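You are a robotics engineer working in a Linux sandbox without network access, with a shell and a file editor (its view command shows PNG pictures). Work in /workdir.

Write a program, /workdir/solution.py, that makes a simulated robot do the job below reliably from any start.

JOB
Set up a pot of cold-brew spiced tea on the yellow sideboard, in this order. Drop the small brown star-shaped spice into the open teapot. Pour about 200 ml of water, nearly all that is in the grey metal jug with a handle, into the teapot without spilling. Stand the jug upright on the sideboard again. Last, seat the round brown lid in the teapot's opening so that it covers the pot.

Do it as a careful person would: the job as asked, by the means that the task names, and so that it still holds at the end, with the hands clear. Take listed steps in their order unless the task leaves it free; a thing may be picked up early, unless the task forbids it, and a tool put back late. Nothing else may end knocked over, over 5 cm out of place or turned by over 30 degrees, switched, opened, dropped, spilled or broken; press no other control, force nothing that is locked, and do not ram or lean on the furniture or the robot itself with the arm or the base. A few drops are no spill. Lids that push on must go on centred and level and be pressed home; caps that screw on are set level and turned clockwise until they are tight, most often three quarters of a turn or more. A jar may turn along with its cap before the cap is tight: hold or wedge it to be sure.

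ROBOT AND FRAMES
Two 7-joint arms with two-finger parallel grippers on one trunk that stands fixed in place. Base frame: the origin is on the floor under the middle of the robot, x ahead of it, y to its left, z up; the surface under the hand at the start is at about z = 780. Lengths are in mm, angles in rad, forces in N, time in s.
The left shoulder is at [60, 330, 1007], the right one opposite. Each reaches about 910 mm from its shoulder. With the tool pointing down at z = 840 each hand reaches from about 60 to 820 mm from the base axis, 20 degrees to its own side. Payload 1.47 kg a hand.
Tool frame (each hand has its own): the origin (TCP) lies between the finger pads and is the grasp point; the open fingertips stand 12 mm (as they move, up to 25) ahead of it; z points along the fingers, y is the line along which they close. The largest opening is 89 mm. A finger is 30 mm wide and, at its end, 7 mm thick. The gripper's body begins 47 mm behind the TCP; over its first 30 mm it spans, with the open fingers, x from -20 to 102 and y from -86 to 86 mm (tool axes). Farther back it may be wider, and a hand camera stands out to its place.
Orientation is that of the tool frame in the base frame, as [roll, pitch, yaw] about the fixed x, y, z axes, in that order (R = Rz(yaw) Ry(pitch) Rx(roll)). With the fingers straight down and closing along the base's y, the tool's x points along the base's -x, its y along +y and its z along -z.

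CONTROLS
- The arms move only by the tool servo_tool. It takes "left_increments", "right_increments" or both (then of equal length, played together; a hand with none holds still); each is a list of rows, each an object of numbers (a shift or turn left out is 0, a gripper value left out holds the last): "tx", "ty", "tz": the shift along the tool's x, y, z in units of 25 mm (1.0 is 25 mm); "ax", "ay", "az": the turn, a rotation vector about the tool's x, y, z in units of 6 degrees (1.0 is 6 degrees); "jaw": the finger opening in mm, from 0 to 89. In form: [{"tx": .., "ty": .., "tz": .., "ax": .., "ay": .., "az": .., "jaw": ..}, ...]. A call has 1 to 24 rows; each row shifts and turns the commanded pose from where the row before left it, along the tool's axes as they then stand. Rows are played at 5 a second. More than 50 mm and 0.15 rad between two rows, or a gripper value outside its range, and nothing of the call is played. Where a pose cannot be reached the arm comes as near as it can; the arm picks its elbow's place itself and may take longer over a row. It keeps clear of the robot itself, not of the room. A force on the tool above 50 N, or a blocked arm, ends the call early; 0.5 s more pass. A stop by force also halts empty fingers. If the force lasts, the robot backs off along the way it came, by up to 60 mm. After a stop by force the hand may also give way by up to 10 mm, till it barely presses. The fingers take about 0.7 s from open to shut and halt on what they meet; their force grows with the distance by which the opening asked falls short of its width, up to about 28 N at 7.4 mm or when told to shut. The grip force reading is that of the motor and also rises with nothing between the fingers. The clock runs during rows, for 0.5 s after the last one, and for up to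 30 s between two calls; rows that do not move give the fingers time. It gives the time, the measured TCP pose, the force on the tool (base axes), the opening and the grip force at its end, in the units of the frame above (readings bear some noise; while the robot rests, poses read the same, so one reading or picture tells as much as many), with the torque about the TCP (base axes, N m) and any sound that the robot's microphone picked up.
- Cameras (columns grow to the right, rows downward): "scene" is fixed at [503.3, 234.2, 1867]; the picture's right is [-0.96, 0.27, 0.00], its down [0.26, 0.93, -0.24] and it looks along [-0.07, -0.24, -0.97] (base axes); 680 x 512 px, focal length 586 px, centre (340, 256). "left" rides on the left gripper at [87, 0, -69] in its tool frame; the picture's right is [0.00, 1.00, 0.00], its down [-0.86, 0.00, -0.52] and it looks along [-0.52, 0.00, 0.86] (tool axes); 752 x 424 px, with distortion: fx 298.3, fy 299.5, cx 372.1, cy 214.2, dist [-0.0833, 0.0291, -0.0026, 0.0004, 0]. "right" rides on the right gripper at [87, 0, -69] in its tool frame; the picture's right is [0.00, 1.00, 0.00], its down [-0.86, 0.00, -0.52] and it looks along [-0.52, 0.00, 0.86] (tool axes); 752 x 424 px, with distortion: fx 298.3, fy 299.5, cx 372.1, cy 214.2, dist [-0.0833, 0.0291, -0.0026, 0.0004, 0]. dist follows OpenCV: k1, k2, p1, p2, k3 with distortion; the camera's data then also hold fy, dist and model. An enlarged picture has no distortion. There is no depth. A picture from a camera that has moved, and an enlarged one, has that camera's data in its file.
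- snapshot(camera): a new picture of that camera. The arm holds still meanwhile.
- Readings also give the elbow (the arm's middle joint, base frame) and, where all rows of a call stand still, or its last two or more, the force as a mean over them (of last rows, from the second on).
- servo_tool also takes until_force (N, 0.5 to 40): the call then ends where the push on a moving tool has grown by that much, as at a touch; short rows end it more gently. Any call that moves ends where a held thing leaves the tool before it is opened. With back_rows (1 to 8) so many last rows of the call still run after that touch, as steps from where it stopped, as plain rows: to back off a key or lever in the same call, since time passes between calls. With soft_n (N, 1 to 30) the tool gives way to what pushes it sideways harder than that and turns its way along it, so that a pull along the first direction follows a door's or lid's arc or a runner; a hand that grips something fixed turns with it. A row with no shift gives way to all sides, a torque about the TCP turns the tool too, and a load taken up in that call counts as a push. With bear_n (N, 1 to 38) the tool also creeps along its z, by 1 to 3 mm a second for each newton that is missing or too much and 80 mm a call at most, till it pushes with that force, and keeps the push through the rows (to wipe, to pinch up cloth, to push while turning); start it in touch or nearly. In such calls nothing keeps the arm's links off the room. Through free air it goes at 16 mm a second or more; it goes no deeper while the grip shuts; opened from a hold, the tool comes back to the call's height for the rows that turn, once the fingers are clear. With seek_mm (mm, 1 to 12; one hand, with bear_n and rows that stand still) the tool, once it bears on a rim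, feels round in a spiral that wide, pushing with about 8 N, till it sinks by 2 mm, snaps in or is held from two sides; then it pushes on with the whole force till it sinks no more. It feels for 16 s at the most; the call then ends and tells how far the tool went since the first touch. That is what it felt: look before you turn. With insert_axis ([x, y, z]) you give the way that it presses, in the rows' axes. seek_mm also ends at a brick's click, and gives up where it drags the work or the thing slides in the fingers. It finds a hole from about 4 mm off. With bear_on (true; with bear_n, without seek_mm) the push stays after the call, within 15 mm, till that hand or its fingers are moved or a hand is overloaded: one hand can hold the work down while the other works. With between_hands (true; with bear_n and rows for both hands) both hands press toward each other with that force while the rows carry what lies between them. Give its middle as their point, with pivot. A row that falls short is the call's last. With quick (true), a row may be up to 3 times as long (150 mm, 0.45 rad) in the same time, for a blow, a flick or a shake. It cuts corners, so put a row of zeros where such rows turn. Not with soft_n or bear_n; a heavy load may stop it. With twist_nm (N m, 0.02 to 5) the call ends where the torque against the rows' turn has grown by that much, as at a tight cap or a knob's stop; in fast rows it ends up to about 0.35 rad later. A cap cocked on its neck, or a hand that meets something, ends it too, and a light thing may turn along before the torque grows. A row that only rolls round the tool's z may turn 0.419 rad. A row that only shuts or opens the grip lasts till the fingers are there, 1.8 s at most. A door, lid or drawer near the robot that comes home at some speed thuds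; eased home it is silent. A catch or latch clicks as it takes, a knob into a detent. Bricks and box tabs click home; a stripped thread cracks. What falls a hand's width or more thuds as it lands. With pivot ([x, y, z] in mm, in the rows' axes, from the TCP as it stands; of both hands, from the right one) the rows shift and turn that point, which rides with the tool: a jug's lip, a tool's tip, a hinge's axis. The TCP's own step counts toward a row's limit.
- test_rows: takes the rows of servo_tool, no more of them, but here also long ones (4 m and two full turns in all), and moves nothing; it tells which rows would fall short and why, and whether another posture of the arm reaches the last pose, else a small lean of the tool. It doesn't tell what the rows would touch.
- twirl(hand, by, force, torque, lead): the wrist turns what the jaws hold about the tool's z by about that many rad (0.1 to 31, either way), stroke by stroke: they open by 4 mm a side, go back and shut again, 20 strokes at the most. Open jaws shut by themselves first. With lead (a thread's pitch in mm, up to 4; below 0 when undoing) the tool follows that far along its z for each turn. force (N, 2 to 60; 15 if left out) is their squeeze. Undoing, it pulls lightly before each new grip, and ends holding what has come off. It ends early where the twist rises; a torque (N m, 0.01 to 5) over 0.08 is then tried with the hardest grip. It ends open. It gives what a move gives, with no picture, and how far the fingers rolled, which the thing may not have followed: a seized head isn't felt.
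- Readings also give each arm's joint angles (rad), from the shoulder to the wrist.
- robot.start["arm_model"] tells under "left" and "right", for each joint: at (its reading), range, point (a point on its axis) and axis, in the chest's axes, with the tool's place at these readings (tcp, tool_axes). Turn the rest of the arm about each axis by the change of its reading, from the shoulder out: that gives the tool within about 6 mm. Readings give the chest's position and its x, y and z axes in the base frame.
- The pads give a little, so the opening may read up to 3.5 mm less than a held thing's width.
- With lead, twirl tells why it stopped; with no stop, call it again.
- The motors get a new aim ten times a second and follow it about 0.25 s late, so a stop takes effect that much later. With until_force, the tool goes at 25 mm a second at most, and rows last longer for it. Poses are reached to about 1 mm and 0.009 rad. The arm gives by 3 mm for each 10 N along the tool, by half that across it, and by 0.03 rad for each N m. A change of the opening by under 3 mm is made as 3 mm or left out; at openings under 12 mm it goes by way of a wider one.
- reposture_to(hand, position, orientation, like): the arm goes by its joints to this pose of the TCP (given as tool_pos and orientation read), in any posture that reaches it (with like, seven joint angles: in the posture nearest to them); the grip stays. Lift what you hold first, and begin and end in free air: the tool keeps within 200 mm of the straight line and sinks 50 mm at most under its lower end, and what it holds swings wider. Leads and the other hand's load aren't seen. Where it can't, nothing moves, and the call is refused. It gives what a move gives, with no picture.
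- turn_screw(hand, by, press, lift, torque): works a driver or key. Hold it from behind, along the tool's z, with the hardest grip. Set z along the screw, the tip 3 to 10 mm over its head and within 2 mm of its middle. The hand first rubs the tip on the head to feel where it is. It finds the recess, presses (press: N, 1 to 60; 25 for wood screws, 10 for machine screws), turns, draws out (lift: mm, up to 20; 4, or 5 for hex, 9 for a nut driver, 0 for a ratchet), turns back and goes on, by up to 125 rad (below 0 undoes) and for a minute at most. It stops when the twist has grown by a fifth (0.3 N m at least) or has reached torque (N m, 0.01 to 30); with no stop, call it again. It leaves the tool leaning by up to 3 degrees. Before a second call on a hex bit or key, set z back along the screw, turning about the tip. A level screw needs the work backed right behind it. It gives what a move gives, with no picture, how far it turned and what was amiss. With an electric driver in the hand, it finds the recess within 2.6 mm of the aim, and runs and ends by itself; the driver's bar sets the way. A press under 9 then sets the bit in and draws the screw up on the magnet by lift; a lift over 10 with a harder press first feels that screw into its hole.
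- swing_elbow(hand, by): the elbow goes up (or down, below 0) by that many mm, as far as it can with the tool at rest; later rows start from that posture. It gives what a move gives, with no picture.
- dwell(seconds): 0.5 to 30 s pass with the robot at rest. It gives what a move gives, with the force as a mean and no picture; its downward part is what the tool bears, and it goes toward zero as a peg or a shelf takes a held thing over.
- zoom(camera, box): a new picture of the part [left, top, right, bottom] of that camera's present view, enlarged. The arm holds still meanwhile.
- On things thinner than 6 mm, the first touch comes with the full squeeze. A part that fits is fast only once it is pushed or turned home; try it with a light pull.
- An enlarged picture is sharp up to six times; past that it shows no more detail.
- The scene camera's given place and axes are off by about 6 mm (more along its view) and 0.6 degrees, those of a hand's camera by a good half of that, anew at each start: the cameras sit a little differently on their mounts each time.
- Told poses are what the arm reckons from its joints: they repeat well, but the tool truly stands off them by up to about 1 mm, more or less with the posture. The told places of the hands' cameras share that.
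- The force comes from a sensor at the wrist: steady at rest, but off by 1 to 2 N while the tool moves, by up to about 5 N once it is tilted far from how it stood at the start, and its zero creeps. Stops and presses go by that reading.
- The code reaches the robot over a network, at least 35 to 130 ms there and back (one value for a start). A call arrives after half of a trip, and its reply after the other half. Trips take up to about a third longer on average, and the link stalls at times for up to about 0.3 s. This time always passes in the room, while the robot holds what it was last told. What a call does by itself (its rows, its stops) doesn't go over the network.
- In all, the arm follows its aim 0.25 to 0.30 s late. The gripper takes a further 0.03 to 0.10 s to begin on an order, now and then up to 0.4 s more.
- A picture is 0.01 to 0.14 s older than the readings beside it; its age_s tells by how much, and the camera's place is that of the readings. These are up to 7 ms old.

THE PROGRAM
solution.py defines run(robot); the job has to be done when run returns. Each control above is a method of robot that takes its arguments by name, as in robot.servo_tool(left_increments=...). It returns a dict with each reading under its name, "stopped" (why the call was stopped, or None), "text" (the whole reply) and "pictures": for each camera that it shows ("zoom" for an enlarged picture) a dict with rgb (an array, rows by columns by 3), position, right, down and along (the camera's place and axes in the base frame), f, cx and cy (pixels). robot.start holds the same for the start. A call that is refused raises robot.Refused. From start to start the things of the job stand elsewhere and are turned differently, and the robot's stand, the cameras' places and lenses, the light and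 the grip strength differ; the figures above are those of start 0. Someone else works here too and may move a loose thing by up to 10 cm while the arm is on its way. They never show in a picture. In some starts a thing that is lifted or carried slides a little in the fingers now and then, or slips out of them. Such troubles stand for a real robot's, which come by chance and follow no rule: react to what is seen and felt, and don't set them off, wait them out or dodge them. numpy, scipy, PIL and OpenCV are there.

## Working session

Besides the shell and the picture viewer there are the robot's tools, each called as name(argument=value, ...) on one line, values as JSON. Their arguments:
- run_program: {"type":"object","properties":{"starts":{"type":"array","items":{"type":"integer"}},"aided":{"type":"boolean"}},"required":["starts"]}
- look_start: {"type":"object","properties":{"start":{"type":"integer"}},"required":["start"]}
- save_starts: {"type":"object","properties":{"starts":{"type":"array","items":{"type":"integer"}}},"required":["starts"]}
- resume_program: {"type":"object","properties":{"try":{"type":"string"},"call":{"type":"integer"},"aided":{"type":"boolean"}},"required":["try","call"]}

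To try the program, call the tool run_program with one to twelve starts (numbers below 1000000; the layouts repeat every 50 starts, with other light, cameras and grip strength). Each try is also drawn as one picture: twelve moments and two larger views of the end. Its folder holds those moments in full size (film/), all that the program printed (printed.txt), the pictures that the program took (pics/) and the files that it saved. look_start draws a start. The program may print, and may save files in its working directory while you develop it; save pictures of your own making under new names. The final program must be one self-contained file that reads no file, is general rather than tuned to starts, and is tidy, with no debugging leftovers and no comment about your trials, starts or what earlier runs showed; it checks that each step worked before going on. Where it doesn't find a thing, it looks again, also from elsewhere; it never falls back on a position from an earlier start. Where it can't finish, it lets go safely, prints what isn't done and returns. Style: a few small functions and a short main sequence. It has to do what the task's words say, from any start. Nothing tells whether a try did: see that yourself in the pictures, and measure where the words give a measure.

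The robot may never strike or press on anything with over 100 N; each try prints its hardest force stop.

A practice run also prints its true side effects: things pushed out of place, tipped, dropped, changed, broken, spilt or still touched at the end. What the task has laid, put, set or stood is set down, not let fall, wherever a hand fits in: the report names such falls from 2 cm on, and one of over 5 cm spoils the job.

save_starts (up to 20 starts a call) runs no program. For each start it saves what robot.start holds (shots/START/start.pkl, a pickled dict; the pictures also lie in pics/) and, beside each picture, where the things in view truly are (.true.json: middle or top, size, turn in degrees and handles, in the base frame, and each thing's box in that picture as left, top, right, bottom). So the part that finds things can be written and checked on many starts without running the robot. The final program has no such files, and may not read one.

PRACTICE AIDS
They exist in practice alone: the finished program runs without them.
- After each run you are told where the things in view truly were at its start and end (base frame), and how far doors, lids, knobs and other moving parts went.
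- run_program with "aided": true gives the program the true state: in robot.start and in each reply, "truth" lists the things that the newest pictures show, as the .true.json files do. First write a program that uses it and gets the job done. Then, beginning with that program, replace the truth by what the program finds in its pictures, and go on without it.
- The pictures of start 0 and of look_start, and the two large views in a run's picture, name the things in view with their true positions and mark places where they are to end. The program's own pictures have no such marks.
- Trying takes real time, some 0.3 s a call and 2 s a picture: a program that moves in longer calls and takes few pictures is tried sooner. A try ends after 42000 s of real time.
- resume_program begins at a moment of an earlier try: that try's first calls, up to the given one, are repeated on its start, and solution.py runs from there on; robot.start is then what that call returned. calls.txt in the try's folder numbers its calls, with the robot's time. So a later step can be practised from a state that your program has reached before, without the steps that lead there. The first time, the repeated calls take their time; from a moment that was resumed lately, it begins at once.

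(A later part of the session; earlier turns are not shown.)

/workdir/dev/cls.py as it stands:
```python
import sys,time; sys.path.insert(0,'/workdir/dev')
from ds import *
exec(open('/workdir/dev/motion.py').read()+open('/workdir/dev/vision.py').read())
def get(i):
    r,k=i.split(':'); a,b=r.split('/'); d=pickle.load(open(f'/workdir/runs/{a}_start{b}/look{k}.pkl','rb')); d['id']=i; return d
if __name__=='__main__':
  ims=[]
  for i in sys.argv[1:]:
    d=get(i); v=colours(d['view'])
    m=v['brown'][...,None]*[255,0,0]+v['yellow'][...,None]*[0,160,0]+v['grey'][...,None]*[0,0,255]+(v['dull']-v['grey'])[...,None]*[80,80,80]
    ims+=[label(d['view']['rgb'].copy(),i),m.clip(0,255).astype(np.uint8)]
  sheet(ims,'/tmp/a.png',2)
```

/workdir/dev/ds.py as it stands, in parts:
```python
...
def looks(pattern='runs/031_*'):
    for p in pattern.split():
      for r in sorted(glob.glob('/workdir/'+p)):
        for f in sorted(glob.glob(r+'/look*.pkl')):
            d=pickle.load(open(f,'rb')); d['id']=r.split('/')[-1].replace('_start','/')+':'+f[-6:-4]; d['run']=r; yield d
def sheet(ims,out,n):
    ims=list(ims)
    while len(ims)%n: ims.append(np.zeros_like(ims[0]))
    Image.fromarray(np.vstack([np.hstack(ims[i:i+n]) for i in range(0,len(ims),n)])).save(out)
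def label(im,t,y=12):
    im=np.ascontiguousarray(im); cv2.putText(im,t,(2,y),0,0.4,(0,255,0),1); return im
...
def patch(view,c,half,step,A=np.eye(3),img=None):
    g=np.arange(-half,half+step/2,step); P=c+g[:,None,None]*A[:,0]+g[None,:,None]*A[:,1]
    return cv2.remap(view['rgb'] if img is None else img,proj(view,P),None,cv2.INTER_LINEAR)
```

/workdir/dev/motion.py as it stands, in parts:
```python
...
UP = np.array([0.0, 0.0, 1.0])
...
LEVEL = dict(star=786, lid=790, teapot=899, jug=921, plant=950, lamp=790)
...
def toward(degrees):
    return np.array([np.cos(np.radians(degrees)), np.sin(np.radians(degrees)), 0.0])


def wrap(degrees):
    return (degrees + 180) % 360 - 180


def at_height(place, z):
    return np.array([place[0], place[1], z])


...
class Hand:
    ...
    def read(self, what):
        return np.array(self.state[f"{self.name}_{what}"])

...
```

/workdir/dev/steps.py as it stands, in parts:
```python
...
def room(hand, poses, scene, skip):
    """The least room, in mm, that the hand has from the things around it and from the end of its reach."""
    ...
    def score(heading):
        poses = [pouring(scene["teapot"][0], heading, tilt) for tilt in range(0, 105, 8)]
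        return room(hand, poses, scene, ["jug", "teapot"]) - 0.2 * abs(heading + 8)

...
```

View /tmp/a.png

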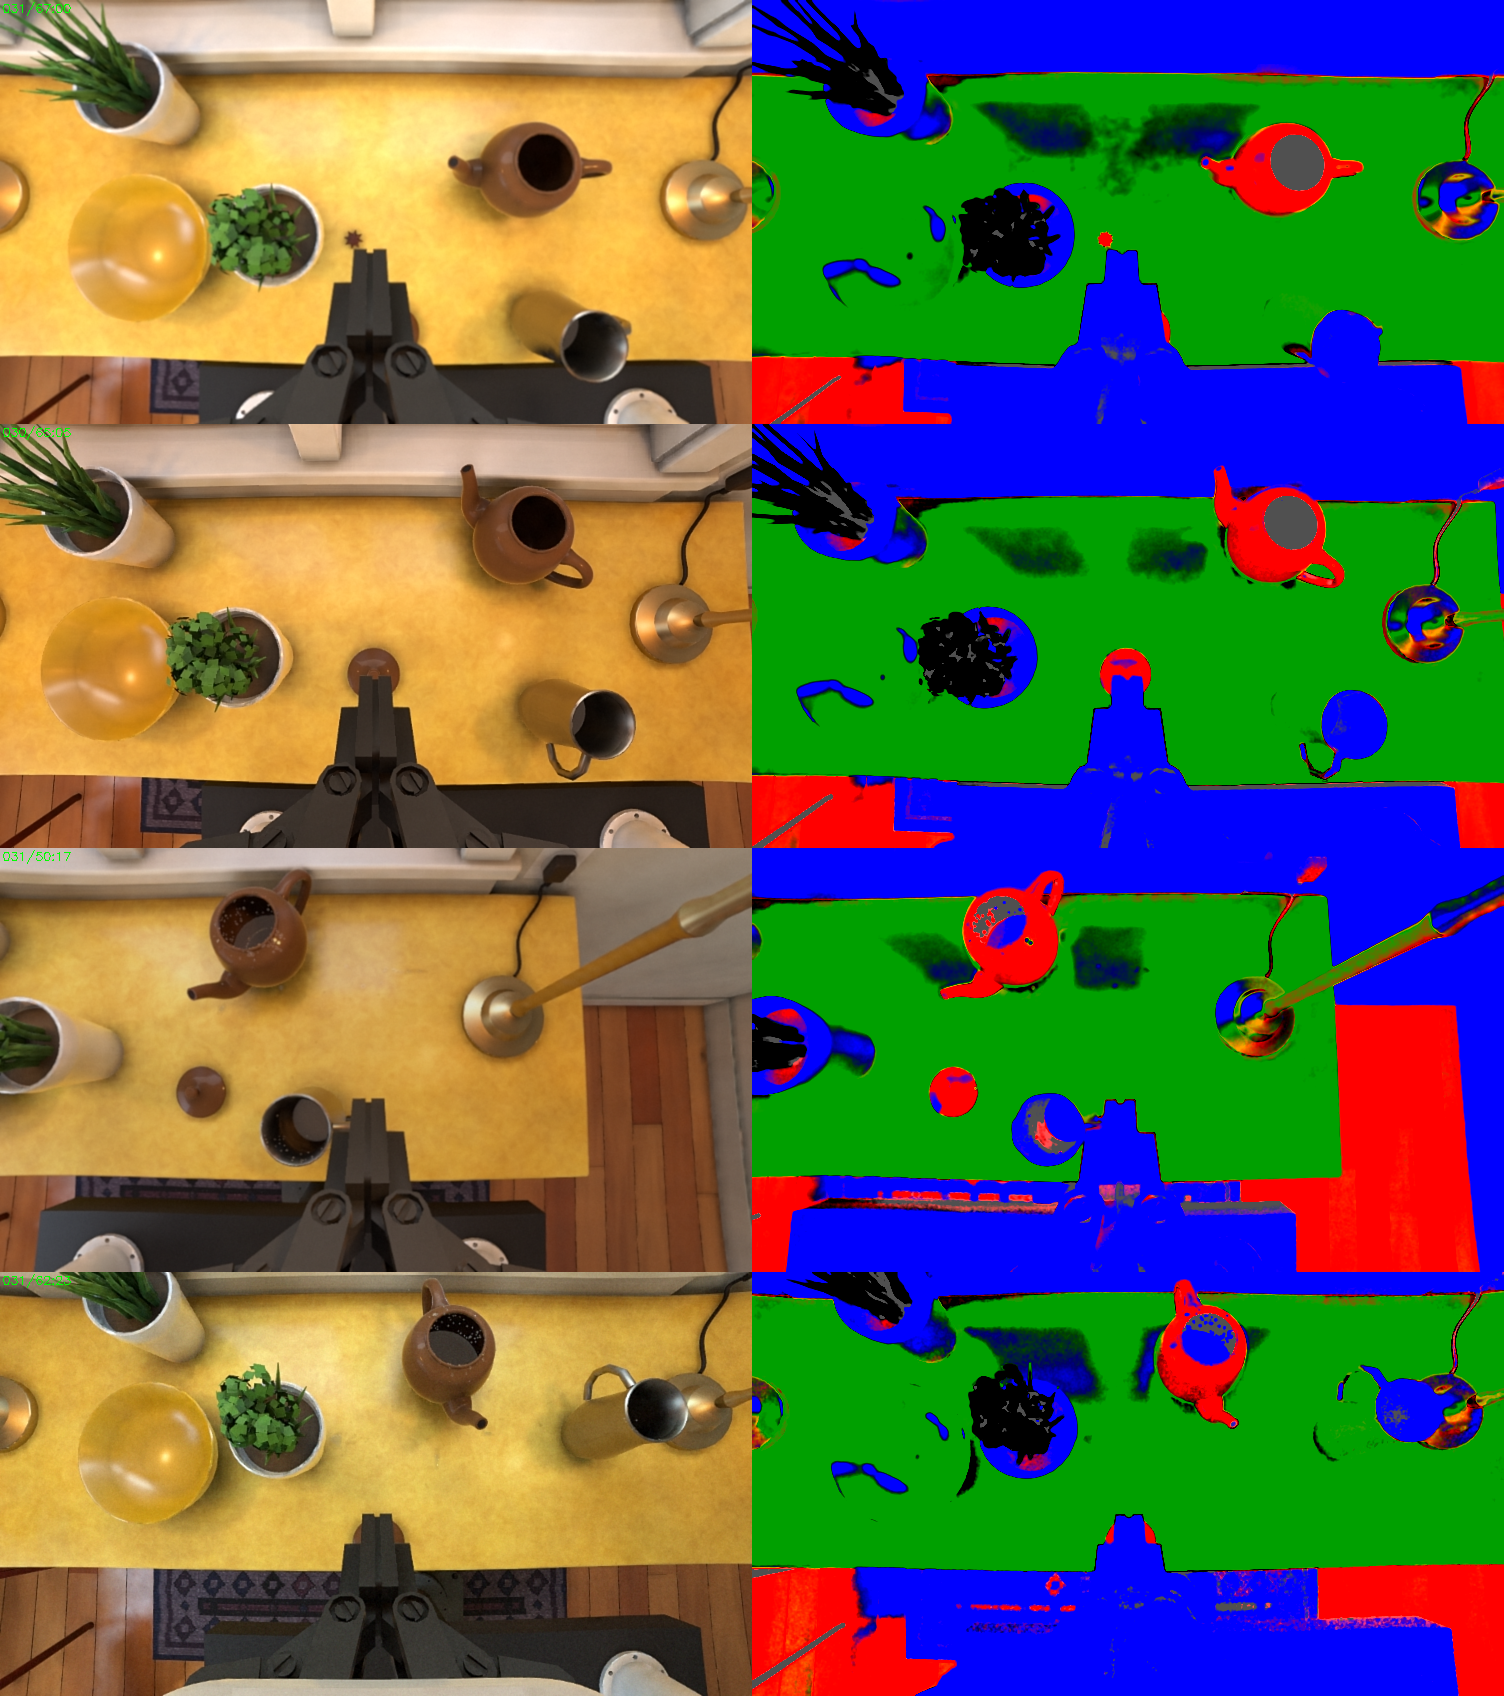

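```bash
cd /workdir; python3 - <<'E'
import sys; sys.path.insert(0,'dev')
from cls import *
ims=[]
for i,n in (('030/65:05','jug'),('031/62:00','jug'),('031/73:00','jug'),('031/79:00','jug'),('031/74:00','teapot'),('031/76:00','teapot'),('031/77:01','teapot'),('031/73:01','teapot')):
    d=get(i); c,a=d['true'][n][:2]
    A=np.array([-UP,toward(a),[0,0,0]]).T
    im=patch(d['view'],at_height(c,850),150,.75,A)
    for z in range(790,930,20): im[int((1000-z)/.75),::4]=(0,255,255) if z!=850 else (255,0,0)
    for r in range(-140,141,20): im[::4,int((150+r)/.75)]=(0,255,255) if r else (255,0,0)
    ims.append(label(im,i))
sheet(ims,'/tmp/a.png',4)
E
```

```text
(no output)
```

View /tmp/a.png

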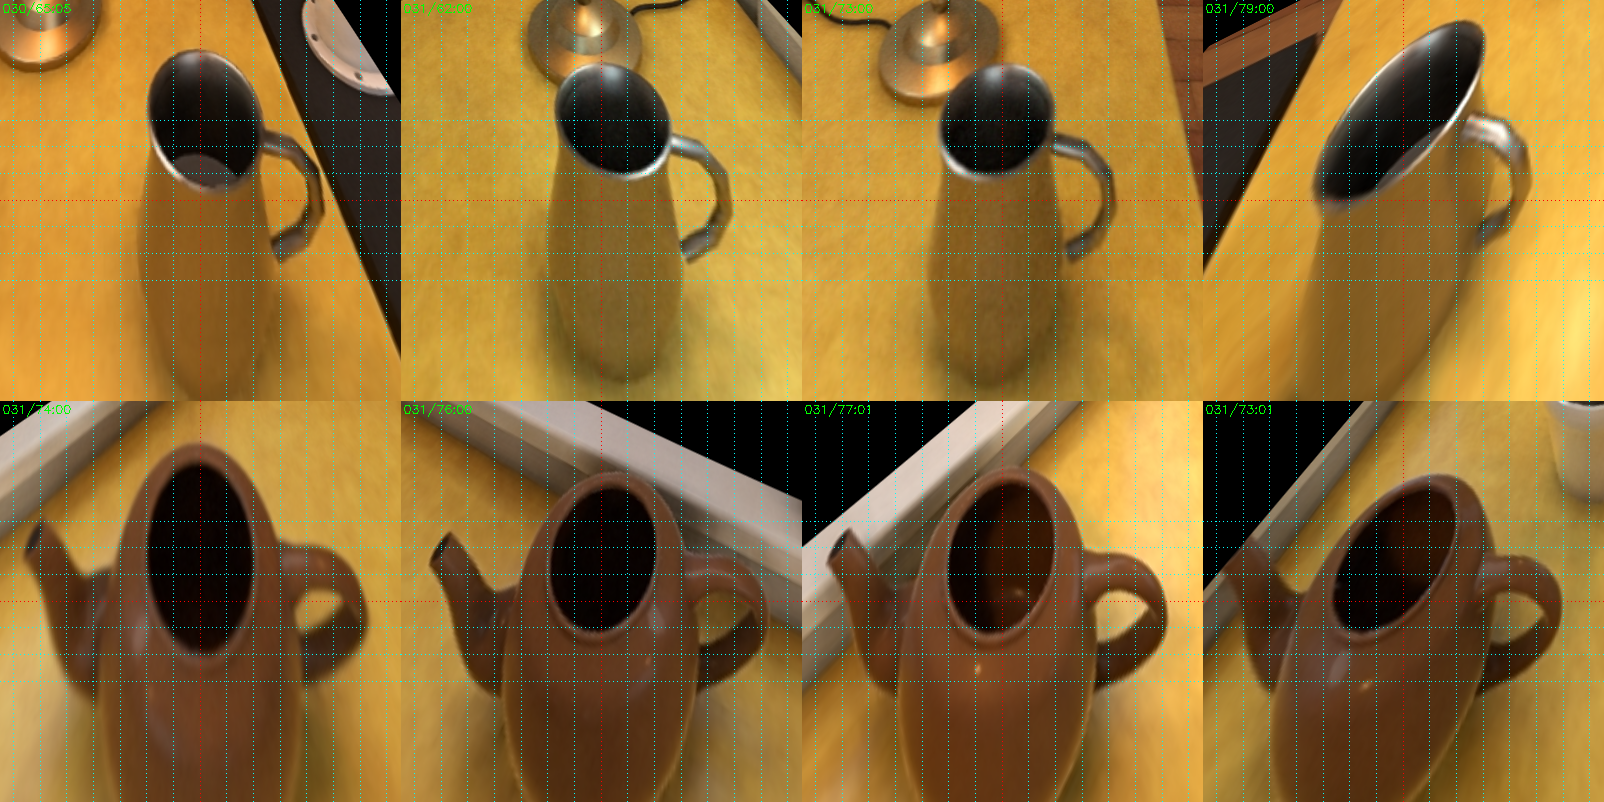

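```bash
cd /workdir; cat > dev/vision.py <<'E'


# The colours met on circles around each thing's middle, as (radius, colour), and the radii of its sharp edges.
PATTERN = dict(star=[(3, "brown"), (8, "brown"), (20, "yellow"), (20, "yellow"), (27, "yellow")],
               lid=[(20, "brown"), (37, "brown"), (49, "yellow")],
               teapot=[(20, "dull"), (33, "dull"), (42, "brown")],
               jug=[(25, "dull"), (36, "grey"), (48, "yellow")],
               plant=[(10, "green"), (25, "green"), (40, "green")],
               lamp=[(45, "brass"), (59, "brass"), (72, "yellow")])
EDGES = dict(star=[13], lid=[43], teapot=[38.5], jug=[39, 42.3], lamp=[65], plant=[45])


def colours(view):
    """Adds to a picture its tones, relative to the sideboard's yellow, and a map of each colour that matters."""
    def over(tone, level):
        return np.clip(0.5 + 8 * (tone - level), 0, 1)

    rgb = cv2.GaussianBlur(view["rgb"].astype(np.float32), (0, 0), 0.7)
    yellowness = rgb[..., 1] - rgb[..., 2]
    tones = np.log((rgb + 8) / (np.median(rgb[yellowness >= np.percentile(yellowness, 85)], axis=0) + 8))
    red, blue, dark = tones[..., 0] - tones[..., 1], tones[..., 2] - tones[..., 1], -tones[..., 1]
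    yellow = over(np.where(dark < 0.1, 0.6, 0.35), blue) * over(0.75, dark) * over(0.18, abs(red))
    grey = over(0.05, red) * over(blue, 0.42) * over(red, -0.35) * (1 - yellow)
    brown = over(red, 0.04) * over(dark, 0.45) * over(1.7, dark) * over(np.maximum(blue, red), 0.17)
    brass = over(dark, 0.25) * over(1, dark) * over(0.2, abs(red)) * over(0.65, blue) * over(blue, 0.1)
    return dict(view, tones=tones, yellow=yellow, grey=grey, dull=np.maximum(grey, over(dark, 1.55)), brown=brown,
                green=over(-0.35, red), brass=brass)


def sample(view, layer, points):
    """What a layer of the picture shows at these points in the room."""
    camera = np.float32([view["right"], view["down"], view["along"]])
    x, y, z = np.moveaxis(np.float32(points - view["position"]) @ camera.T, -1, 0)
    x, y = x / np.maximum(z, 1), y / np.maximum(z, 1)
    k1, k2, p1, p2, _ = map(float, view["dist"])
    r = x * x + y * y
    x, y = (x * (1 + k1 * r + k2 * r * r) + 2 * p1 * x * y + p2 * (r + 2 * x * x),
            y * (1 + k1 * r + k2 * r * r) + 2 * p2 * x * y + p1 * (r + 2 * y * y))
    return cv2.remap(view[layer], view["cx"] + view["f"] * x, view["cy"] + view["fy"] * y, cv2.INTER_LINEAR)


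def contrast(view, these, those):
    return np.tanh(2 * np.linalg.norm(sample(view, "tones", these) - sample(view, "tones", those), axis=-1))


def circle(count):
    return np.array([toward(angle) for angle in np.arange(count) * 360 / count])


def grid(reach, step):
    return np.stack(np.meshgrid(*(np.arange(-span, span + 0.1, step) for span in reach)), axis=-1).reshape(-1, 3)


def likeness(view, name, places):
    return np.prod([sample(view, colour, places[:, None] + radius * circle(20)).mean(axis=1)
                    for radius, colour in PATTERN[name]], axis=0)


def fit_edge(view, name, place, reach, plane=np.eye(3)):
    """The middle, within reach along the plane's axes, that puts the thing's round edge on the sharpest outline."""
    ring = circle(60) @ plane.T
    for step, half in ((2, 2), (0.5, 1.2)):
        places = place + grid(reach, step) @ plane.T
        fit = np.mean([contrast(view, places[:, None] + (radius - half) * ring, places[:, None] + (radius + half) * ring)
                       for radius in EDGES[name]], axis=(0, 2))
        place, reach = places[fit.argmax()], np.minimum(reach, 2)
    return place, fit.max()


def candidates(view, name, near, reach):
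    places = at_height(near, LEVEL[name]) + grid((*reach, 0), 5)
    fit, found = likeness(view, name, places), []
    while len(found) < 5 and fit.max() > 0.1:
        best = places[fit.argmax()]
        fit[np.linalg.norm(places - best, axis=1) < 35] = 0
        raw, edge = fit_edge(view, name, best, (8, 8, 6))
        ray = raw - view["position"]
        place = raw + ray * (LEVEL[name] - raw[2]) / ray[2]
        found.append((likeness(view, name, raw[None])[0], edge, place, raw))
    return found
E
cat > dev/ev2.py <<'E'
import sys,time; sys.path.insert(0,'/workdir/dev')
from ds import *
exec(open('/workdir/dev/motion.py').read()+open('/workdir/dev/vision.py').read())
names=sys.argv[2:] or list(PATTERN)
R={k:[] for k in names}
t0=time.time()
for d in looks(sys.argv[1]):
    if d['by']!='survey': continue
    v=colours(d['view'])
    for n in names:
        c=d['true'][n][0]
        there=abs(c[2]-LEVEL[n])<3 and not (n=='star' and np.linalg.norm((c-d['true']['teapot'][0])[:2])<60)
        C=candidates(v,n,(460,10),(260,440))
        R[n].append((d['id'],there,[(float(a),float(b),float(np.linalg.norm((p-c)[:2])),p) for a,b,p,_ in C]))
print(time.time()-t0)
pickle.dump(R,open('/tmp/R.pkl','wb'))
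ims=[]
for n,r in R.items():
    lim=45 if n=='plant' else 14
    T=np.array([c[:3] for x in r for c in x[2] if c[2]<lim and x[1]]); F=[(c[0]*c[1],x[0],c) for x in r for c in x[2] if not(c[2]<lim and x[1])]
    print(n,'there',sum(x[1] for x in r),'hits',len(T),'product',np.percentile(T[:,0]*T[:,1],[0,5,10,25,50,100]),'err',np.percentile(T[:,2],[50,90,100]))
    for x in sorted(F,key=lambda x:-x[0])[:4]: print('    false %.2f'%x[0],x[1],np.array(x[2][:3]),x[2][3])
    im=np.full((400,400,3),255,np.uint8); im[::40]=200; im[:,::40]=200
    for _,_,c in F: cv2.circle(im,(int(c[0]*399),399-int(c[1]*399)),2,(255,0,0),-1)
    for c in T: cv2.circle(im,(int(c[0]*399),399-int(c[1]*399)),2,(0,0,255),-1)
    ims.append(label(im,n+' x=likeness y=edge'))
sheet(ims,'/tmp/a.png',3)
E
python3 dev/ev2.py 'runs/027_* runs/03[01]_*'
```

```text
129.0283329486847
star there 62 hits 57 product [0.02 0.24 0.46 0.7  0.73 0.82] err [ 5.22  8.17 10.26]
    false 0.42 031/67:12 [  0.6    0.71 205.44] [523.25  98.49 786.  ]
    false 0.42 031/78:08 [  0.61   0.69 287.38] [620.51 -48.31 786.  ]
    false 0.41 031/78:28 [  0.6    0.69 135.8 ] [621.02 -48.32 786.  ]
    false 0.41 031/78:17 [  0.6    0.68 157.9 ] [620.95 -48.41 786.  ]
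lid there 222 hits 172 product [0.12 0.17 0.21 0.48 0.58 0.78] err [ 4.67  7.44 10.59]
    false 0.10 031/76:07 [  0.32   0.32 202.77] [629.06  17.06 790.  ]
    false 0.10 031/76:05 [  0.31   0.32 202.68] [629.63  18.08 790.  ]
    false 0.09 027/69:01 [  0.25   0.38 261.87] [564.16 107.87 790.  ]
    false 0.09 027/69:07 [  0.25   0.38 261.89] [564.32 106.61 790.  ]
teapot there 222 hits 220 product [0.29 0.63 0.7  0.84 0.95 1.  ] err [ 4.36  7.54 13.78]
    false 0.67 027/61:17 [ 0.9   0.75 14.08] [494.14  56.49 899.  ]
    false 0.64 031/76:17 [ 0.87  0.74 16.32] [628.36   1.08 899.  ]
    false 0.26 027/69:17 [  0.43   0.59 558.5 ] [ 219.41 -329.67  899.  ]
    false 0.25 031/72:24 [  0.41   0.6  554.47] [ 213.5  -330.58  899.  ]
jug there 204 hits 197 product [0.08 0.13 0.22 0.49 0.63 0.8 ] err [ 4.04  8.6  13.83]
    false 0.27 027/57:00 [  0.49   0.54 327.46] [316.61 159.17 921.  ]
    false 0.25 027/57:16 [  0.47   0.54 323.46] [317.63 158.19 921.  ]
    false 0.24 027/57:06 [  0.44   0.54 325.14] [318.14 157.17 921.  ]
    false 0.20 031/62:23 [  0.43   0.47 404.77] [344.72 145.08 921.  ]
plant there 222 hits 568 product [0.02 0.08 0.09 0.12 0.18 0.58] err [25.88 38.91 44.97]
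    false 0.23 031/75:05 [  0.41   0.56 248.38] [583.11 447.81 950.  ]
    false 0.22 031/77:26 [ 0.48  0.45 50.28] [458.48 429.56 950.  ]
    false 0.22 027/54:07 [ 0.39  0.56 46.02] [439.76 235.14 950.  ]
    false 0.21 031/77:14 [ 0.49  0.44 49.16] [460.51 428.02 950.  ]
lamp there 222 hits 265 product [0.03 0.05 0.06 0.09 0.12 0.2 ] err [ 8.43 12.49 13.97]
    false 0.17 031/77:05 [ 0.48  0.35 14.35] [ 514.07 -306.23  790.  ]
    false 0.17 027/63:06 [ 0.45  0.38 18.91] [ 553.72 -402.16  790.  ]
    false 0.17 027/63:16 [ 0.43  0.39 18.69] [ 552.88 -402.73  790.  ]
    false 0.17 031/76:05 [ 0.45  0.38 14.07] [ 509.62 -405.93  790.  ]
```

View /tmp/a.png

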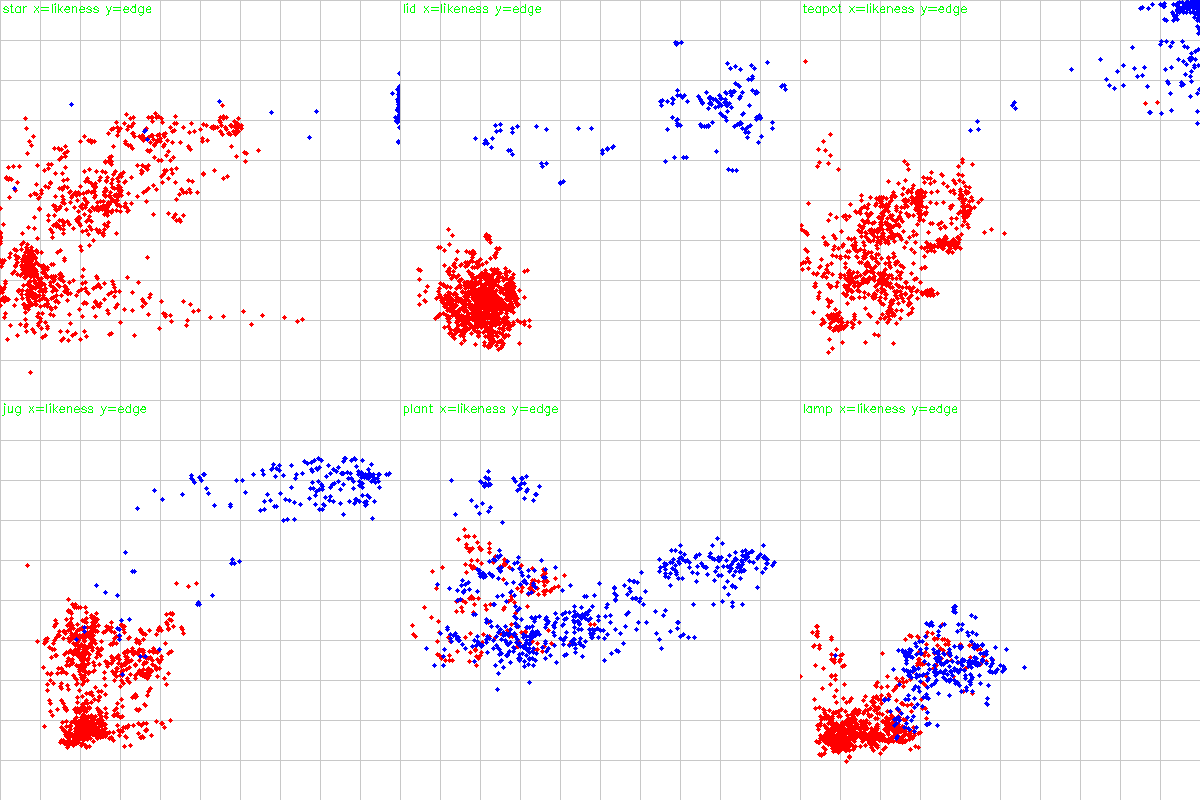

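```bash
cd /workdir; python3 - <<'E'
import sys; sys.path.insert(0,'dev')
from cls import *
ims=[]
for d in looks('runs/031_start[56]* runs/031_start7[1-3]'):
    if d['id'][-2:] not in('00','01'): continue
    v=colours(d['view'])
    im=patch(d['view'],d['true']['lamp'][0],100,.75)
    for r in (65,): 
        for a in range(0,360,10): cv2.circle(im,(int(133+r/.75*np.cos(np.radians(a))),int(133+r/.75*np.sin(np.radians(a)))),1,(0,255,255),-1)
    ims+= [label(im,d['id']),np.dstack([patch(d['view'],d['true']['lamp'][0],100,.75,img=v[k]) for k in('brass','yellow','grey')]).__mul__(255).astype(np.uint8)]
sheet(ims,'/tmp/a.png',6)
E
```

```text
(no output)
```

View /tmp/a.png

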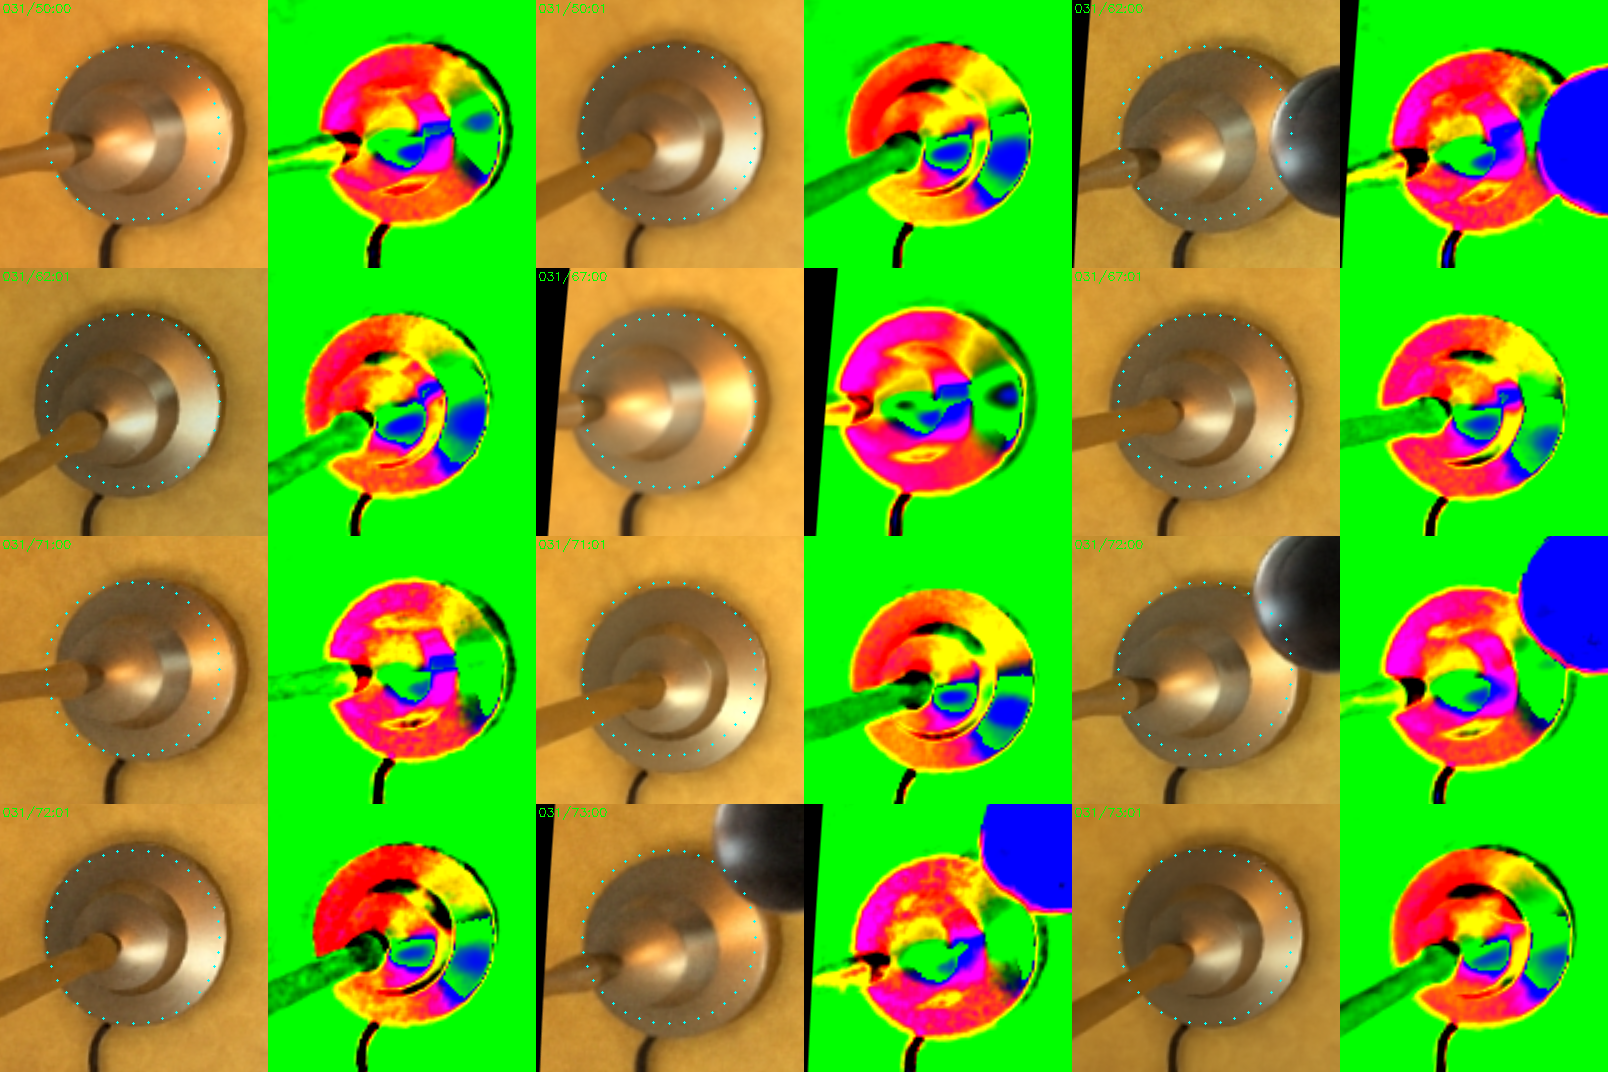

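```bash
cd /workdir; python3 - <<'E'
s=open('dev/vision.py').read()
s=s.replace('star=[(3, "brown"), (8, "brown"), (20, "yellow"), (20, "yellow"), (27, "yellow")]','star=[(3, "brown"), (8, "brown"), (20, "yellow"), (20, "plain"), (23, "plain"), (26, "plain"), (29, "plain")]')
s=s.replace('lamp=[(45, "brass"), (59, "brass"), (72, "yellow")]','lamp=[(45, "brass"), (63, "brass"), (78, "yellow")]').replace('lamp=[65]','lamp=[70]')
s=s.replace('green=over(-0.35, red), brass=brass)','plain=1 - brown, green=over(-0.35, red), brass=brass)')
open('dev/vision.py','w').write(s)
E
python3 dev/ev2.py 'runs/027_* runs/03[01]_*' star lamp jug
```

```text
70.21452593803406
star there 62 hits 58 product [0.05 0.33 0.46 0.7  0.73 0.82] err [ 5.1   8.15 10.26]
    false 0.32 027/61:16 [  0.43   0.74 153.16] [523.98 200.89 786.  ]
    false 0.31 027/59:01 [  0.46   0.68 436.69] [544.83 235.03 786.  ]
    false 0.31 031/67:01 [  0.44   0.71 154.09] [523.5  98.5 786. ]
    false 0.31 031/67:12 [  0.44   0.71 205.44] [523.25  98.49 786.  ]
lamp there 222 hits 242 product [0.03 0.07 0.15 0.2  0.23 0.33] err [ 5.47 10.63 13.86]
    false 0.28 027/63:06 [ 0.59  0.48 14.74] [ 555.4 -406.   790. ]
    false 0.28 027/63:00 [ 0.52  0.54 14.44] [ 555.14 -406.41  790.  ]
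    false 0.10 031/78:08 [ 0.34  0.29 14.27] [ 516.91 -307.51  790.  ]
    false 0.10 031/73:07 [ 0.33  0.29 15.92] [ 559.1  -404.11  790.  ]
jug there 204 hits 197 product [0.08 0.13 0.22 0.49 0.63 0.8 ] err [ 4.04  8.6  13.83]
    false 0.27 027/57:00 [  0.49   0.54 327.46] [316.61 159.17 921.  ]
    false 0.25 027/57:16 [  0.47   0.54 323.46] [317.63 158.19 921.  ]
    false 0.24 027/57:06 [  0.44   0.54 325.14] [318.14 157.17 921.  ]
    false 0.20 031/62:23 [  0.43   0.47 404.77] [344.72 145.08 921.  ]
```

View /tmp/a.png

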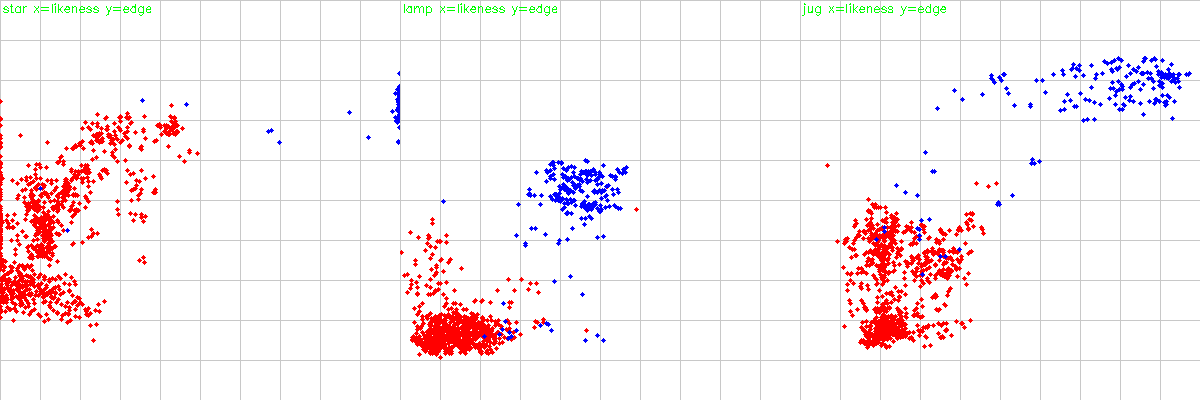

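```bash
cd /workdir; python3 - <<'E'
s=open('dev/vision.py').read()
s=s[:s.index('def candidates')]
s=s.replace('''EDGES = dict(star=[13], lid=[43], teapot=[38.5], jug=[39, 42.3], lamp=[70], plant=[45])
''','''EDGES = dict(star=[13], lid=[43], teapot=[38.5], jug=[39, 42.3], plant=[45], lamp=[70])
# How well colours and edges have to fit for a thing to count as found.
SURE = dict(star=(0.62, 0.5), lid=(0.15, 0.5), teapot=(0.55, 0.65), jug=(0.25, 0.64), plant=(0.5, 0), lamp=(0.25, 0.35))
''')
s+='''def sightings(view, name, near, reach):
    """The places around `near` where a picture shows this thing, each with a score."""
    places = at_height(near, LEVEL[name]) + grid((*reach, 0), 5)
    fit = likeness(view, name, places)
    for _ in range(5):
        rough = places[fit.argmax()]
        fit[np.linalg.norm(places - rough, axis=1) < 35] = 0
        place, edge = fit_edge(view, name, rough, (8, 8, 6))
        colour, ray = likeness(view, name, place[None])[0], place - view["position"]
        if colour > SURE[name][0] and edge > SURE[name][1]:
            yield colour * edge, place + ray * (LEVEL[name] - place[2]) / ray[2], place


def locate(view, name, near, reach):
    found = max(sightings(view, name, near, (reach, reach)), key=lambda found: found[0], default=None)
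    return found and found[1]


def handle_fit(view, name, place):
    """For each whole degree, how well the picture shows the jug's handle, or the teapot's spout and handle, there."""
    out = circle(360)[:, None]
    if name == "teapot":
        reach, drop = np.array([[-118, -105, -95, 85, 100, 115], [14, 36, 59, 24, 27, 55]])[..., None]
        return sample(view, "brown", place + reach * out - drop * UP).mean(axis=1)
    bend = np.radians(np.arange(-60, 76, 9))[:, None]
    spoke = np.cos(bend) * out + np.sin(bend) * UP
    bow = place - 68 * UP + 47 * out + 42 * spoke
    aside = np.cross(np.cos(bend) * UP - np.sin(bend) * out, bow - view["position"])
    aside *= 8 / np.linalg.norm(aside, axis=-1, keepdims=True)
    return np.minimum(contrast(view, bow, bow + aside), contrast(view, bow, bow - aside)).mean(axis=1)
'''
open('dev/vision.py','w').write(s)
E
cat > dev/ev3.py <<'E'
import sys,time; sys.path.insert(0,'/workdir/dev')
from ds import *
exec(open('/workdir/dev/motion.py').read()+open('/workdir/dev/vision.py').read())
R={}
for d in looks(sys.argv[1]):
    by=d['by']
    if by in('survey','jug_slide'): continue
    v=colours(d['view'])
    n=d['name'] if by=='close_in' else 'teapot' if by in('sight_teapot','seat_lid','drop_spice') else 'jug'
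    if by=='seat_lid' and d['width']<30: continue
    c=d['true'][n][0]; reach=130 if by=='sight_teapot' else 25
    S=sorted(sightings(v,n,c+[6,-7,0],(reach,reach)),key=lambda s:-s[0])
    key=by+' '+n+' '+(d['up'] if by=='sight_teapot' else '%d'%(round((d['pose'][0][2]-c[2])/40)*40) if by=='close_in' else '')
    if not S:
        R.setdefault(key,[]).append([np.nan]*4)
        if by!='seat_lid': print('MISS',d['id'],key,likeness(v,n,fit_edge(v,n,c,(8,8,6))[0][None]),fit_edge(v,n,c,(8,8,6))[1])
        continue
    s,A,B=S[0]; col=likeness(v,n,B[None])[0]
    if len(S)>1 and np.linalg.norm(S[1][1]-A)>10: print('second',d['id'],key,S[1][:2])
    R.setdefault(key,[]).append([col,s/col,np.linalg.norm((A-c)[:2]),np.linalg.norm((B-c)[:2])])
for k,r in sorted(R.items()):
    r=np.array(r); print(k,len(r),'none',np.isnan(r[:,0]).sum(),end=' ')
    if np.isnan(r[:,0]).all(): print(); continue
    print('colour',np.nanpercentile(r[:,0],[0,50]),'edge',np.nanpercentile(r[:,1],[0,50]),'errA',np.nanpercentile(r[:,2],[50,90,100]),'errB',np.nanpercentile(r[:,3],[50,90,100]))
E
python3 dev/ev3.py 'runs/027_* runs/03[01]_*'
```

```text
MISS 027/54:10 pour_water jug  [0.11] 0.70748204
MISS 027/54:12 pour_water jug  [0.] 0.4806692
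MISS 027/54:13 pour_water jug  [0.] 0.510051
MISS 027/54:14 pour_water jug  [0.] 0.49289054
MISS 027/57:10 pour_water jug  [0.14] 0.5583864
MISS 027/57:12 pour_water jug  [0.04] 0.48488936
MISS 027/57:13 pour_water jug  [0.05] 0.47431362
MISS 027/57:14 pour_water jug  [0.04] 0.42244712
MISS 027/59:10 pour_water jug  [0.23] 0.6298403
MISS 027/59:12 pour_water jug  [0.] 0.5185296
MISS 027/59:13 pour_water jug  [0.01] 0.49645895
MISS 027/59:14 pour_water jug  [0.] 0.51902974
MISS 027/60:10 pour_water jug  [0.08] 0.5657238
MISS 027/60:12 pour_water jug  [0.] 0.48033243
MISS 027/60:13 pour_water jug  [0.02] 0.47393322
MISS 027/60:14 pour_water jug  [0.02] 0.4880877
MISS 027/61:10 pour_water jug  [0.15] 0.6941115
MISS 027/61:12 pour_water jug  [0.01] 0.5171565
MISS 027/61:13 pour_water jug  [0.01] 0.54193807
MISS 027/61:14 pour_water jug  [0.01] 0.53771603
MISS 027/63:10 pour_water jug  [0.21] 0.57085323
MISS 027/63:12 pour_water jug  [0.01] 0.5207401
MISS 027/63:13 pour_water jug  [0.01] 0.5703335
MISS 027/63:14 pour_water jug  [0.01] 0.556284
MISS 027/64:10 pour_water jug  [0.18] 0.5313022
MISS 027/64:12 pour_water jug  [0.] 0.53855884
MISS 027/64:13 pour_water jug  [0.] 0.5664141
MISS 027/64:14 pour_water jug  [0.] 0.56093824
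MISS 027/65:10 pour_water jug  [0.31] 0.66717184
MISS 027/65:12 pour_water jug  [0.] 0.45349032
MISS 027/65:13 pour_water jug  [0.01] 0.4912049
MISS 027/65:14 pour_water jug  [0.02] 0.48125547
MISS 027/66:10 pour_water jug  [0.28] 0.56969017
MISS 027/66:12 pour_water jug  [0.01] 0.46006054
MISS 027/66:13 pour_water jug  [0.02] 0.5470934
MISS 027/66:14 pour_water jug  [0.02] 0.5268108
MISS 027/68:10 pour_water jug  [0.26] 0.51082826
MISS 027/68:12 pour_water jug  [0.05] 0.45727482
MISS 027/68:13 pour_water jug  [0.02] 0.5399847
MISS 027/68:14 pour_water jug  [0.01] 0.5234022
MISS 027/69:10 pour_water jug  [0.1] 0.66864365
MISS 027/69:12 pour_water jug  [0.] 0.559985
MISS 027/69:13 pour_water jug  [0.] 0.57335055
MISS 027/69:14 pour_water jug  [0.] 0.5449359
MISS 027/70:14 pour_water jug  [0.24] 0.6633047
MISS 027/70:16 pour_water jug  [0.01] 0.44403693
MISS 027/70:17 pour_water jug  [0.02] 0.50616187
MISS 027/70:18 pour_water jug  [0.02] 0.5186717
MISS 031/67:06 close_in star 160 [0.51] 0.7293312
MISS 031/77:04 sight_teapot teapot drop_spice [0.42] 0.99733466
MISS 031/79:04 sight_teapot teapot drop_spice [0.51] 0.9965012
close_in jug 120 12 none 0 colour [0.45 0.95] edge [0.78 0.86] errA [1.63 5.89 6.12] errB [2.71 5.08 5.39]
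close_in jug 40 28 none 0 colour [0.34 0.72] edge [0.72 0.78] errA [4.13 5.87 6.83] errB [3.73 6.96 7.76]
close_in jug 80 16 none 0 colour [0.44 0.86] edge [0.77 0.84] errA [4.34 6.02 6.87] errB [4.85 6.84 7.65]
close_in lid 120 29 none 0 colour [0.62 0.86] edge [0.83 0.88] errA [3.04 5.05 6.83] errB [2.5  4.79 7.65]
close_in lid 200 29 none 0 colour [0.68 0.9 ] edge [0.83 0.86] errA [2.88 4.72 7.06] errB [2.5  5.06 7.65]
close_in star 160 31 none 1 colour [0.98 1.  ] edge [0.71 0.74] errA [3.61 5.8  7.94] errB [ 4.08  6.34 10.05]
close_in star 80 31 none 0 colour [0.86 0.99] edge [0.73 0.76] errA [4.29 5.66 6.44] errB [ 5.41  8.6  12.04]
drop_spice teapot  12 none 0 colour [0.66 0.99] edge [1. 1.] errA [3.3  4.77 6.65] errB [3.44 4.9  6.8 ]
pour_water jug  73 none 48 colour [0.37 0.73] edge [0.79 0.85] errA [3.61 5.83 7.01] errB [3.64 6.49 8.86]
seat_lid teapot  25 none 25 
sight_teapot teapot drop_spice 26 none 2 colour [0.55 0.92] edge [0.99 1.  ] errA [2.53 5.01 7.4 ] errB [2.55 5.06 7.43]
sight_teapot teapot pour_water 27 none 0 colour [0.95 0.99] edge [0.95 0.99] errA [ 5.27  9.63 11.4 ] errB [ 2.92  4.66 10.06]
sight_teapot teapot seat_lid 25 none 0 colour [0.91 0.98] edge [0.72 0.78] errA [2.72 5.83 8.18] errB [2.5  5.48 7.62]
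```

```bash
cd /workdir; cat > dev/ev4.py <<'E'
import sys,time; sys.path.insert(0,'/workdir/dev')
from ds import *
exec(open('/workdir/dev/motion.py').read()+open('/workdir/dev/vision.py').read())
import itertools
R={'jug':[],'teapot':[],'plant':[]}
D=[d for d in looks(sys.argv[1]) if d['by']=='survey']
for a,b in zip(D,D[1:]):
    if not(a['hand']=='left' and b['hand']=='right' and a['run']==b['run']) or a['true']['jug'][2]>5: continue
    V=[colours(d['view']) for d in (a,b)]
    for n in R:
        c,ang=b['true'][n][:2]
        S=[(max(sightings(v,n,c,(25,25) if n!='plant' else (150,100)),key=lambda s:s[0],default=None),v) for v in V]
        S=[(s,v) for s,v in S if s]
        if not S: print('none',n,a['id']); continue
        best=max(S,key=lambda x:x[0][0])[0][1]
        if n=='plant': R[n].append((best-c)[:2]); continue
        f=sum(handle_fit(v,n,s[1]) for s,v in S); f=np.convolve(np.r_[f[-4:],f,f[:4]],np.ones(9)/9,'valid')
        k=f.argmax(); e=wrap(k-ang) if n=='jug' else wrap(2*(k-ang))/2
        rest=f[np.abs(wrap(np.arange(360)-k))>25].max()
        R[n].append((e,f[k]/len(S),rest/len(S),len(S),np.linalg.norm((best-c)[:2])))
        if abs(e)>6 or (n=='jug' and rest>0.7*f[k]): print(n,a['id'],np.array(R[n][-1]))
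for n,r in R.items(): print(n,len(r)); print(np.percentile(np.array(r),[0,5,50,95,100],axis=0).T)
E
python3 dev/ev4.py 'runs/027_* runs/03[01]_*'
```

```text
jug 027/59:00 [1.   0.49 0.36 2.   2.52]
jug 027/59:06 [1.   0.45 0.35 2.   2.09]
jug 027/59:16 [1.   0.47 0.33 2.   1.79]
jug 027/60:00 [-59.     0.74   0.61   1.     7.91]
jug 027/60:06 [-59.     0.71   0.61   1.     9.73]
jug 027/60:16 [-57.     0.73   0.59   1.     9.43]
jug 027/61:00 [2.   0.47 0.36 2.   4.19]
jug 027/61:06 [1.   0.47 0.37 2.   3.8 ]
jug 027/61:16 [0.   0.46 0.39 2.   4.93]
jug 027/63:00 [0.   0.51 0.4  2.   9.21]
jug 027/63:06 [0.  0.5 0.4 2.  8.9]
jug 027/63:16 [0.   0.5  0.41 2.   8.71]
jug 027/68:00 [-158.      0.55    0.51    2.      2.52]
jug 027/68:06 [0.   0.56 0.55 2.   1.47]
jug 027/68:16 [-151.      0.57    0.54    2.      1.28]
jug 027/69:00 [-49.     0.74   0.69   1.     3.34]
jug 027/69:06 [-50.     0.75   0.7    1.     3.35]
jug 027/69:16 [-46.     0.74   0.67   1.     3.6 ]
jug 030/73:00 [2.   0.55 0.43 2.   5.59]
jug 030/73:05 [1.   0.54 0.4  2.   1.24]
jug 030/73:07 [3.   0.55 0.41 2.   5.62]
jug 030/73:16 [0.   0.55 0.41 2.   0.84]
jug 031/50:00 [-84.     0.44   0.34   2.     3.86]
jug 031/50:05 [-84.     0.42   0.35   2.     4.81]
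jug 031/50:07 [-85.     0.44   0.34   2.     4.81]
jug 031/50:16 [-87.     0.38   0.33   2.     2.7 ]
jug 031/50:20 [-87.     0.4    0.31   2.     3.72]
jug 031/62:14 [-4.    0.62  0.45  2.    2.48]
jug 031/67:00 [-2.    0.68  0.52  1.    5.69]
jug 031/67:04 [-1.    0.68  0.5   1.    5.46]
jug 031/67:09 [-2.    0.69  0.52  1.    5.42]
jug 031/67:11 [0.   0.72 0.53 1.   3.31]
jug 031/67:20 [-1.    0.63  0.53  1.    5.57]
jug 031/73:00 [3.   0.55 0.42 2.   5.56]
jug 031/73:05 [3.   0.55 0.41 2.   5.84]
jug 031/73:07 [3.   0.56 0.42 2.   5.7 ]
jug 031/73:16 [2.   0.54 0.39 2.   2.55]
jug 031/74:00 [1.   0.69 0.54 2.   5.48]
jug 031/74:05 [1.   0.69 0.52 2.   4.99]
jug 031/74:07 [1.   0.69 0.54 2.   4.99]
jug 031/75:00 [-43.     0.77   0.64   1.     3.91]
jug 031/75:05 [-43.     0.78   0.59   1.     1.87]
jug 031/75:07 [-42.     0.77   0.63   1.     4.5 ]
jug 031/75:16 [-39.     0.72   0.63   1.     4.06]
jug 031/75:20 [-40.     0.74   0.61   1.     1.97]
jug 031/76:00 [6.   0.7  0.51 1.   6.74]
jug 031/76:05 [4.   0.68 0.49 1.   6.23]
jug 031/76:07 [6.   0.71 0.51 1.   6.23]
jug 031/76:16 [4.   0.69 0.52 1.   4.68]
jug 031/79:00 [1.   0.62 0.55 1.   5.54]
jug 031/79:05 [1.   0.64 0.56 1.   5.66]
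jug 031/79:07 [0.   0.63 0.56 1.   5.21]
jug 031/79:16 [1.   0.61 0.59 1.   4.84]
jug 102
[[-158.    -84.      0.      4.      6.  ]
 [   0.38    0.44    0.62    0.78    0.79]
 [   0.28    0.3     0.4     0.63    0.7 ]
 [   1.      1.      2.      2.      2.  ]
 [   0.55    1.29    4.13    9.72   10.32]]
teapot 102
[[-2.   -2.    0.    2.    3.  ]
 [ 0.77  0.8   0.87  0.92  0.96]
 [ 0.52  0.54  0.64  0.72  0.79]
 [ 2.    2.    2.    2.    2.  ]
 [ 0.43  0.97  3.47  7.92 12.23]]
plant 102
[[-10.51  -5.57   6.13  12.18  15.5 ]
 [-11.52  -7.72  10.26  23.4   25.9 ]]
```

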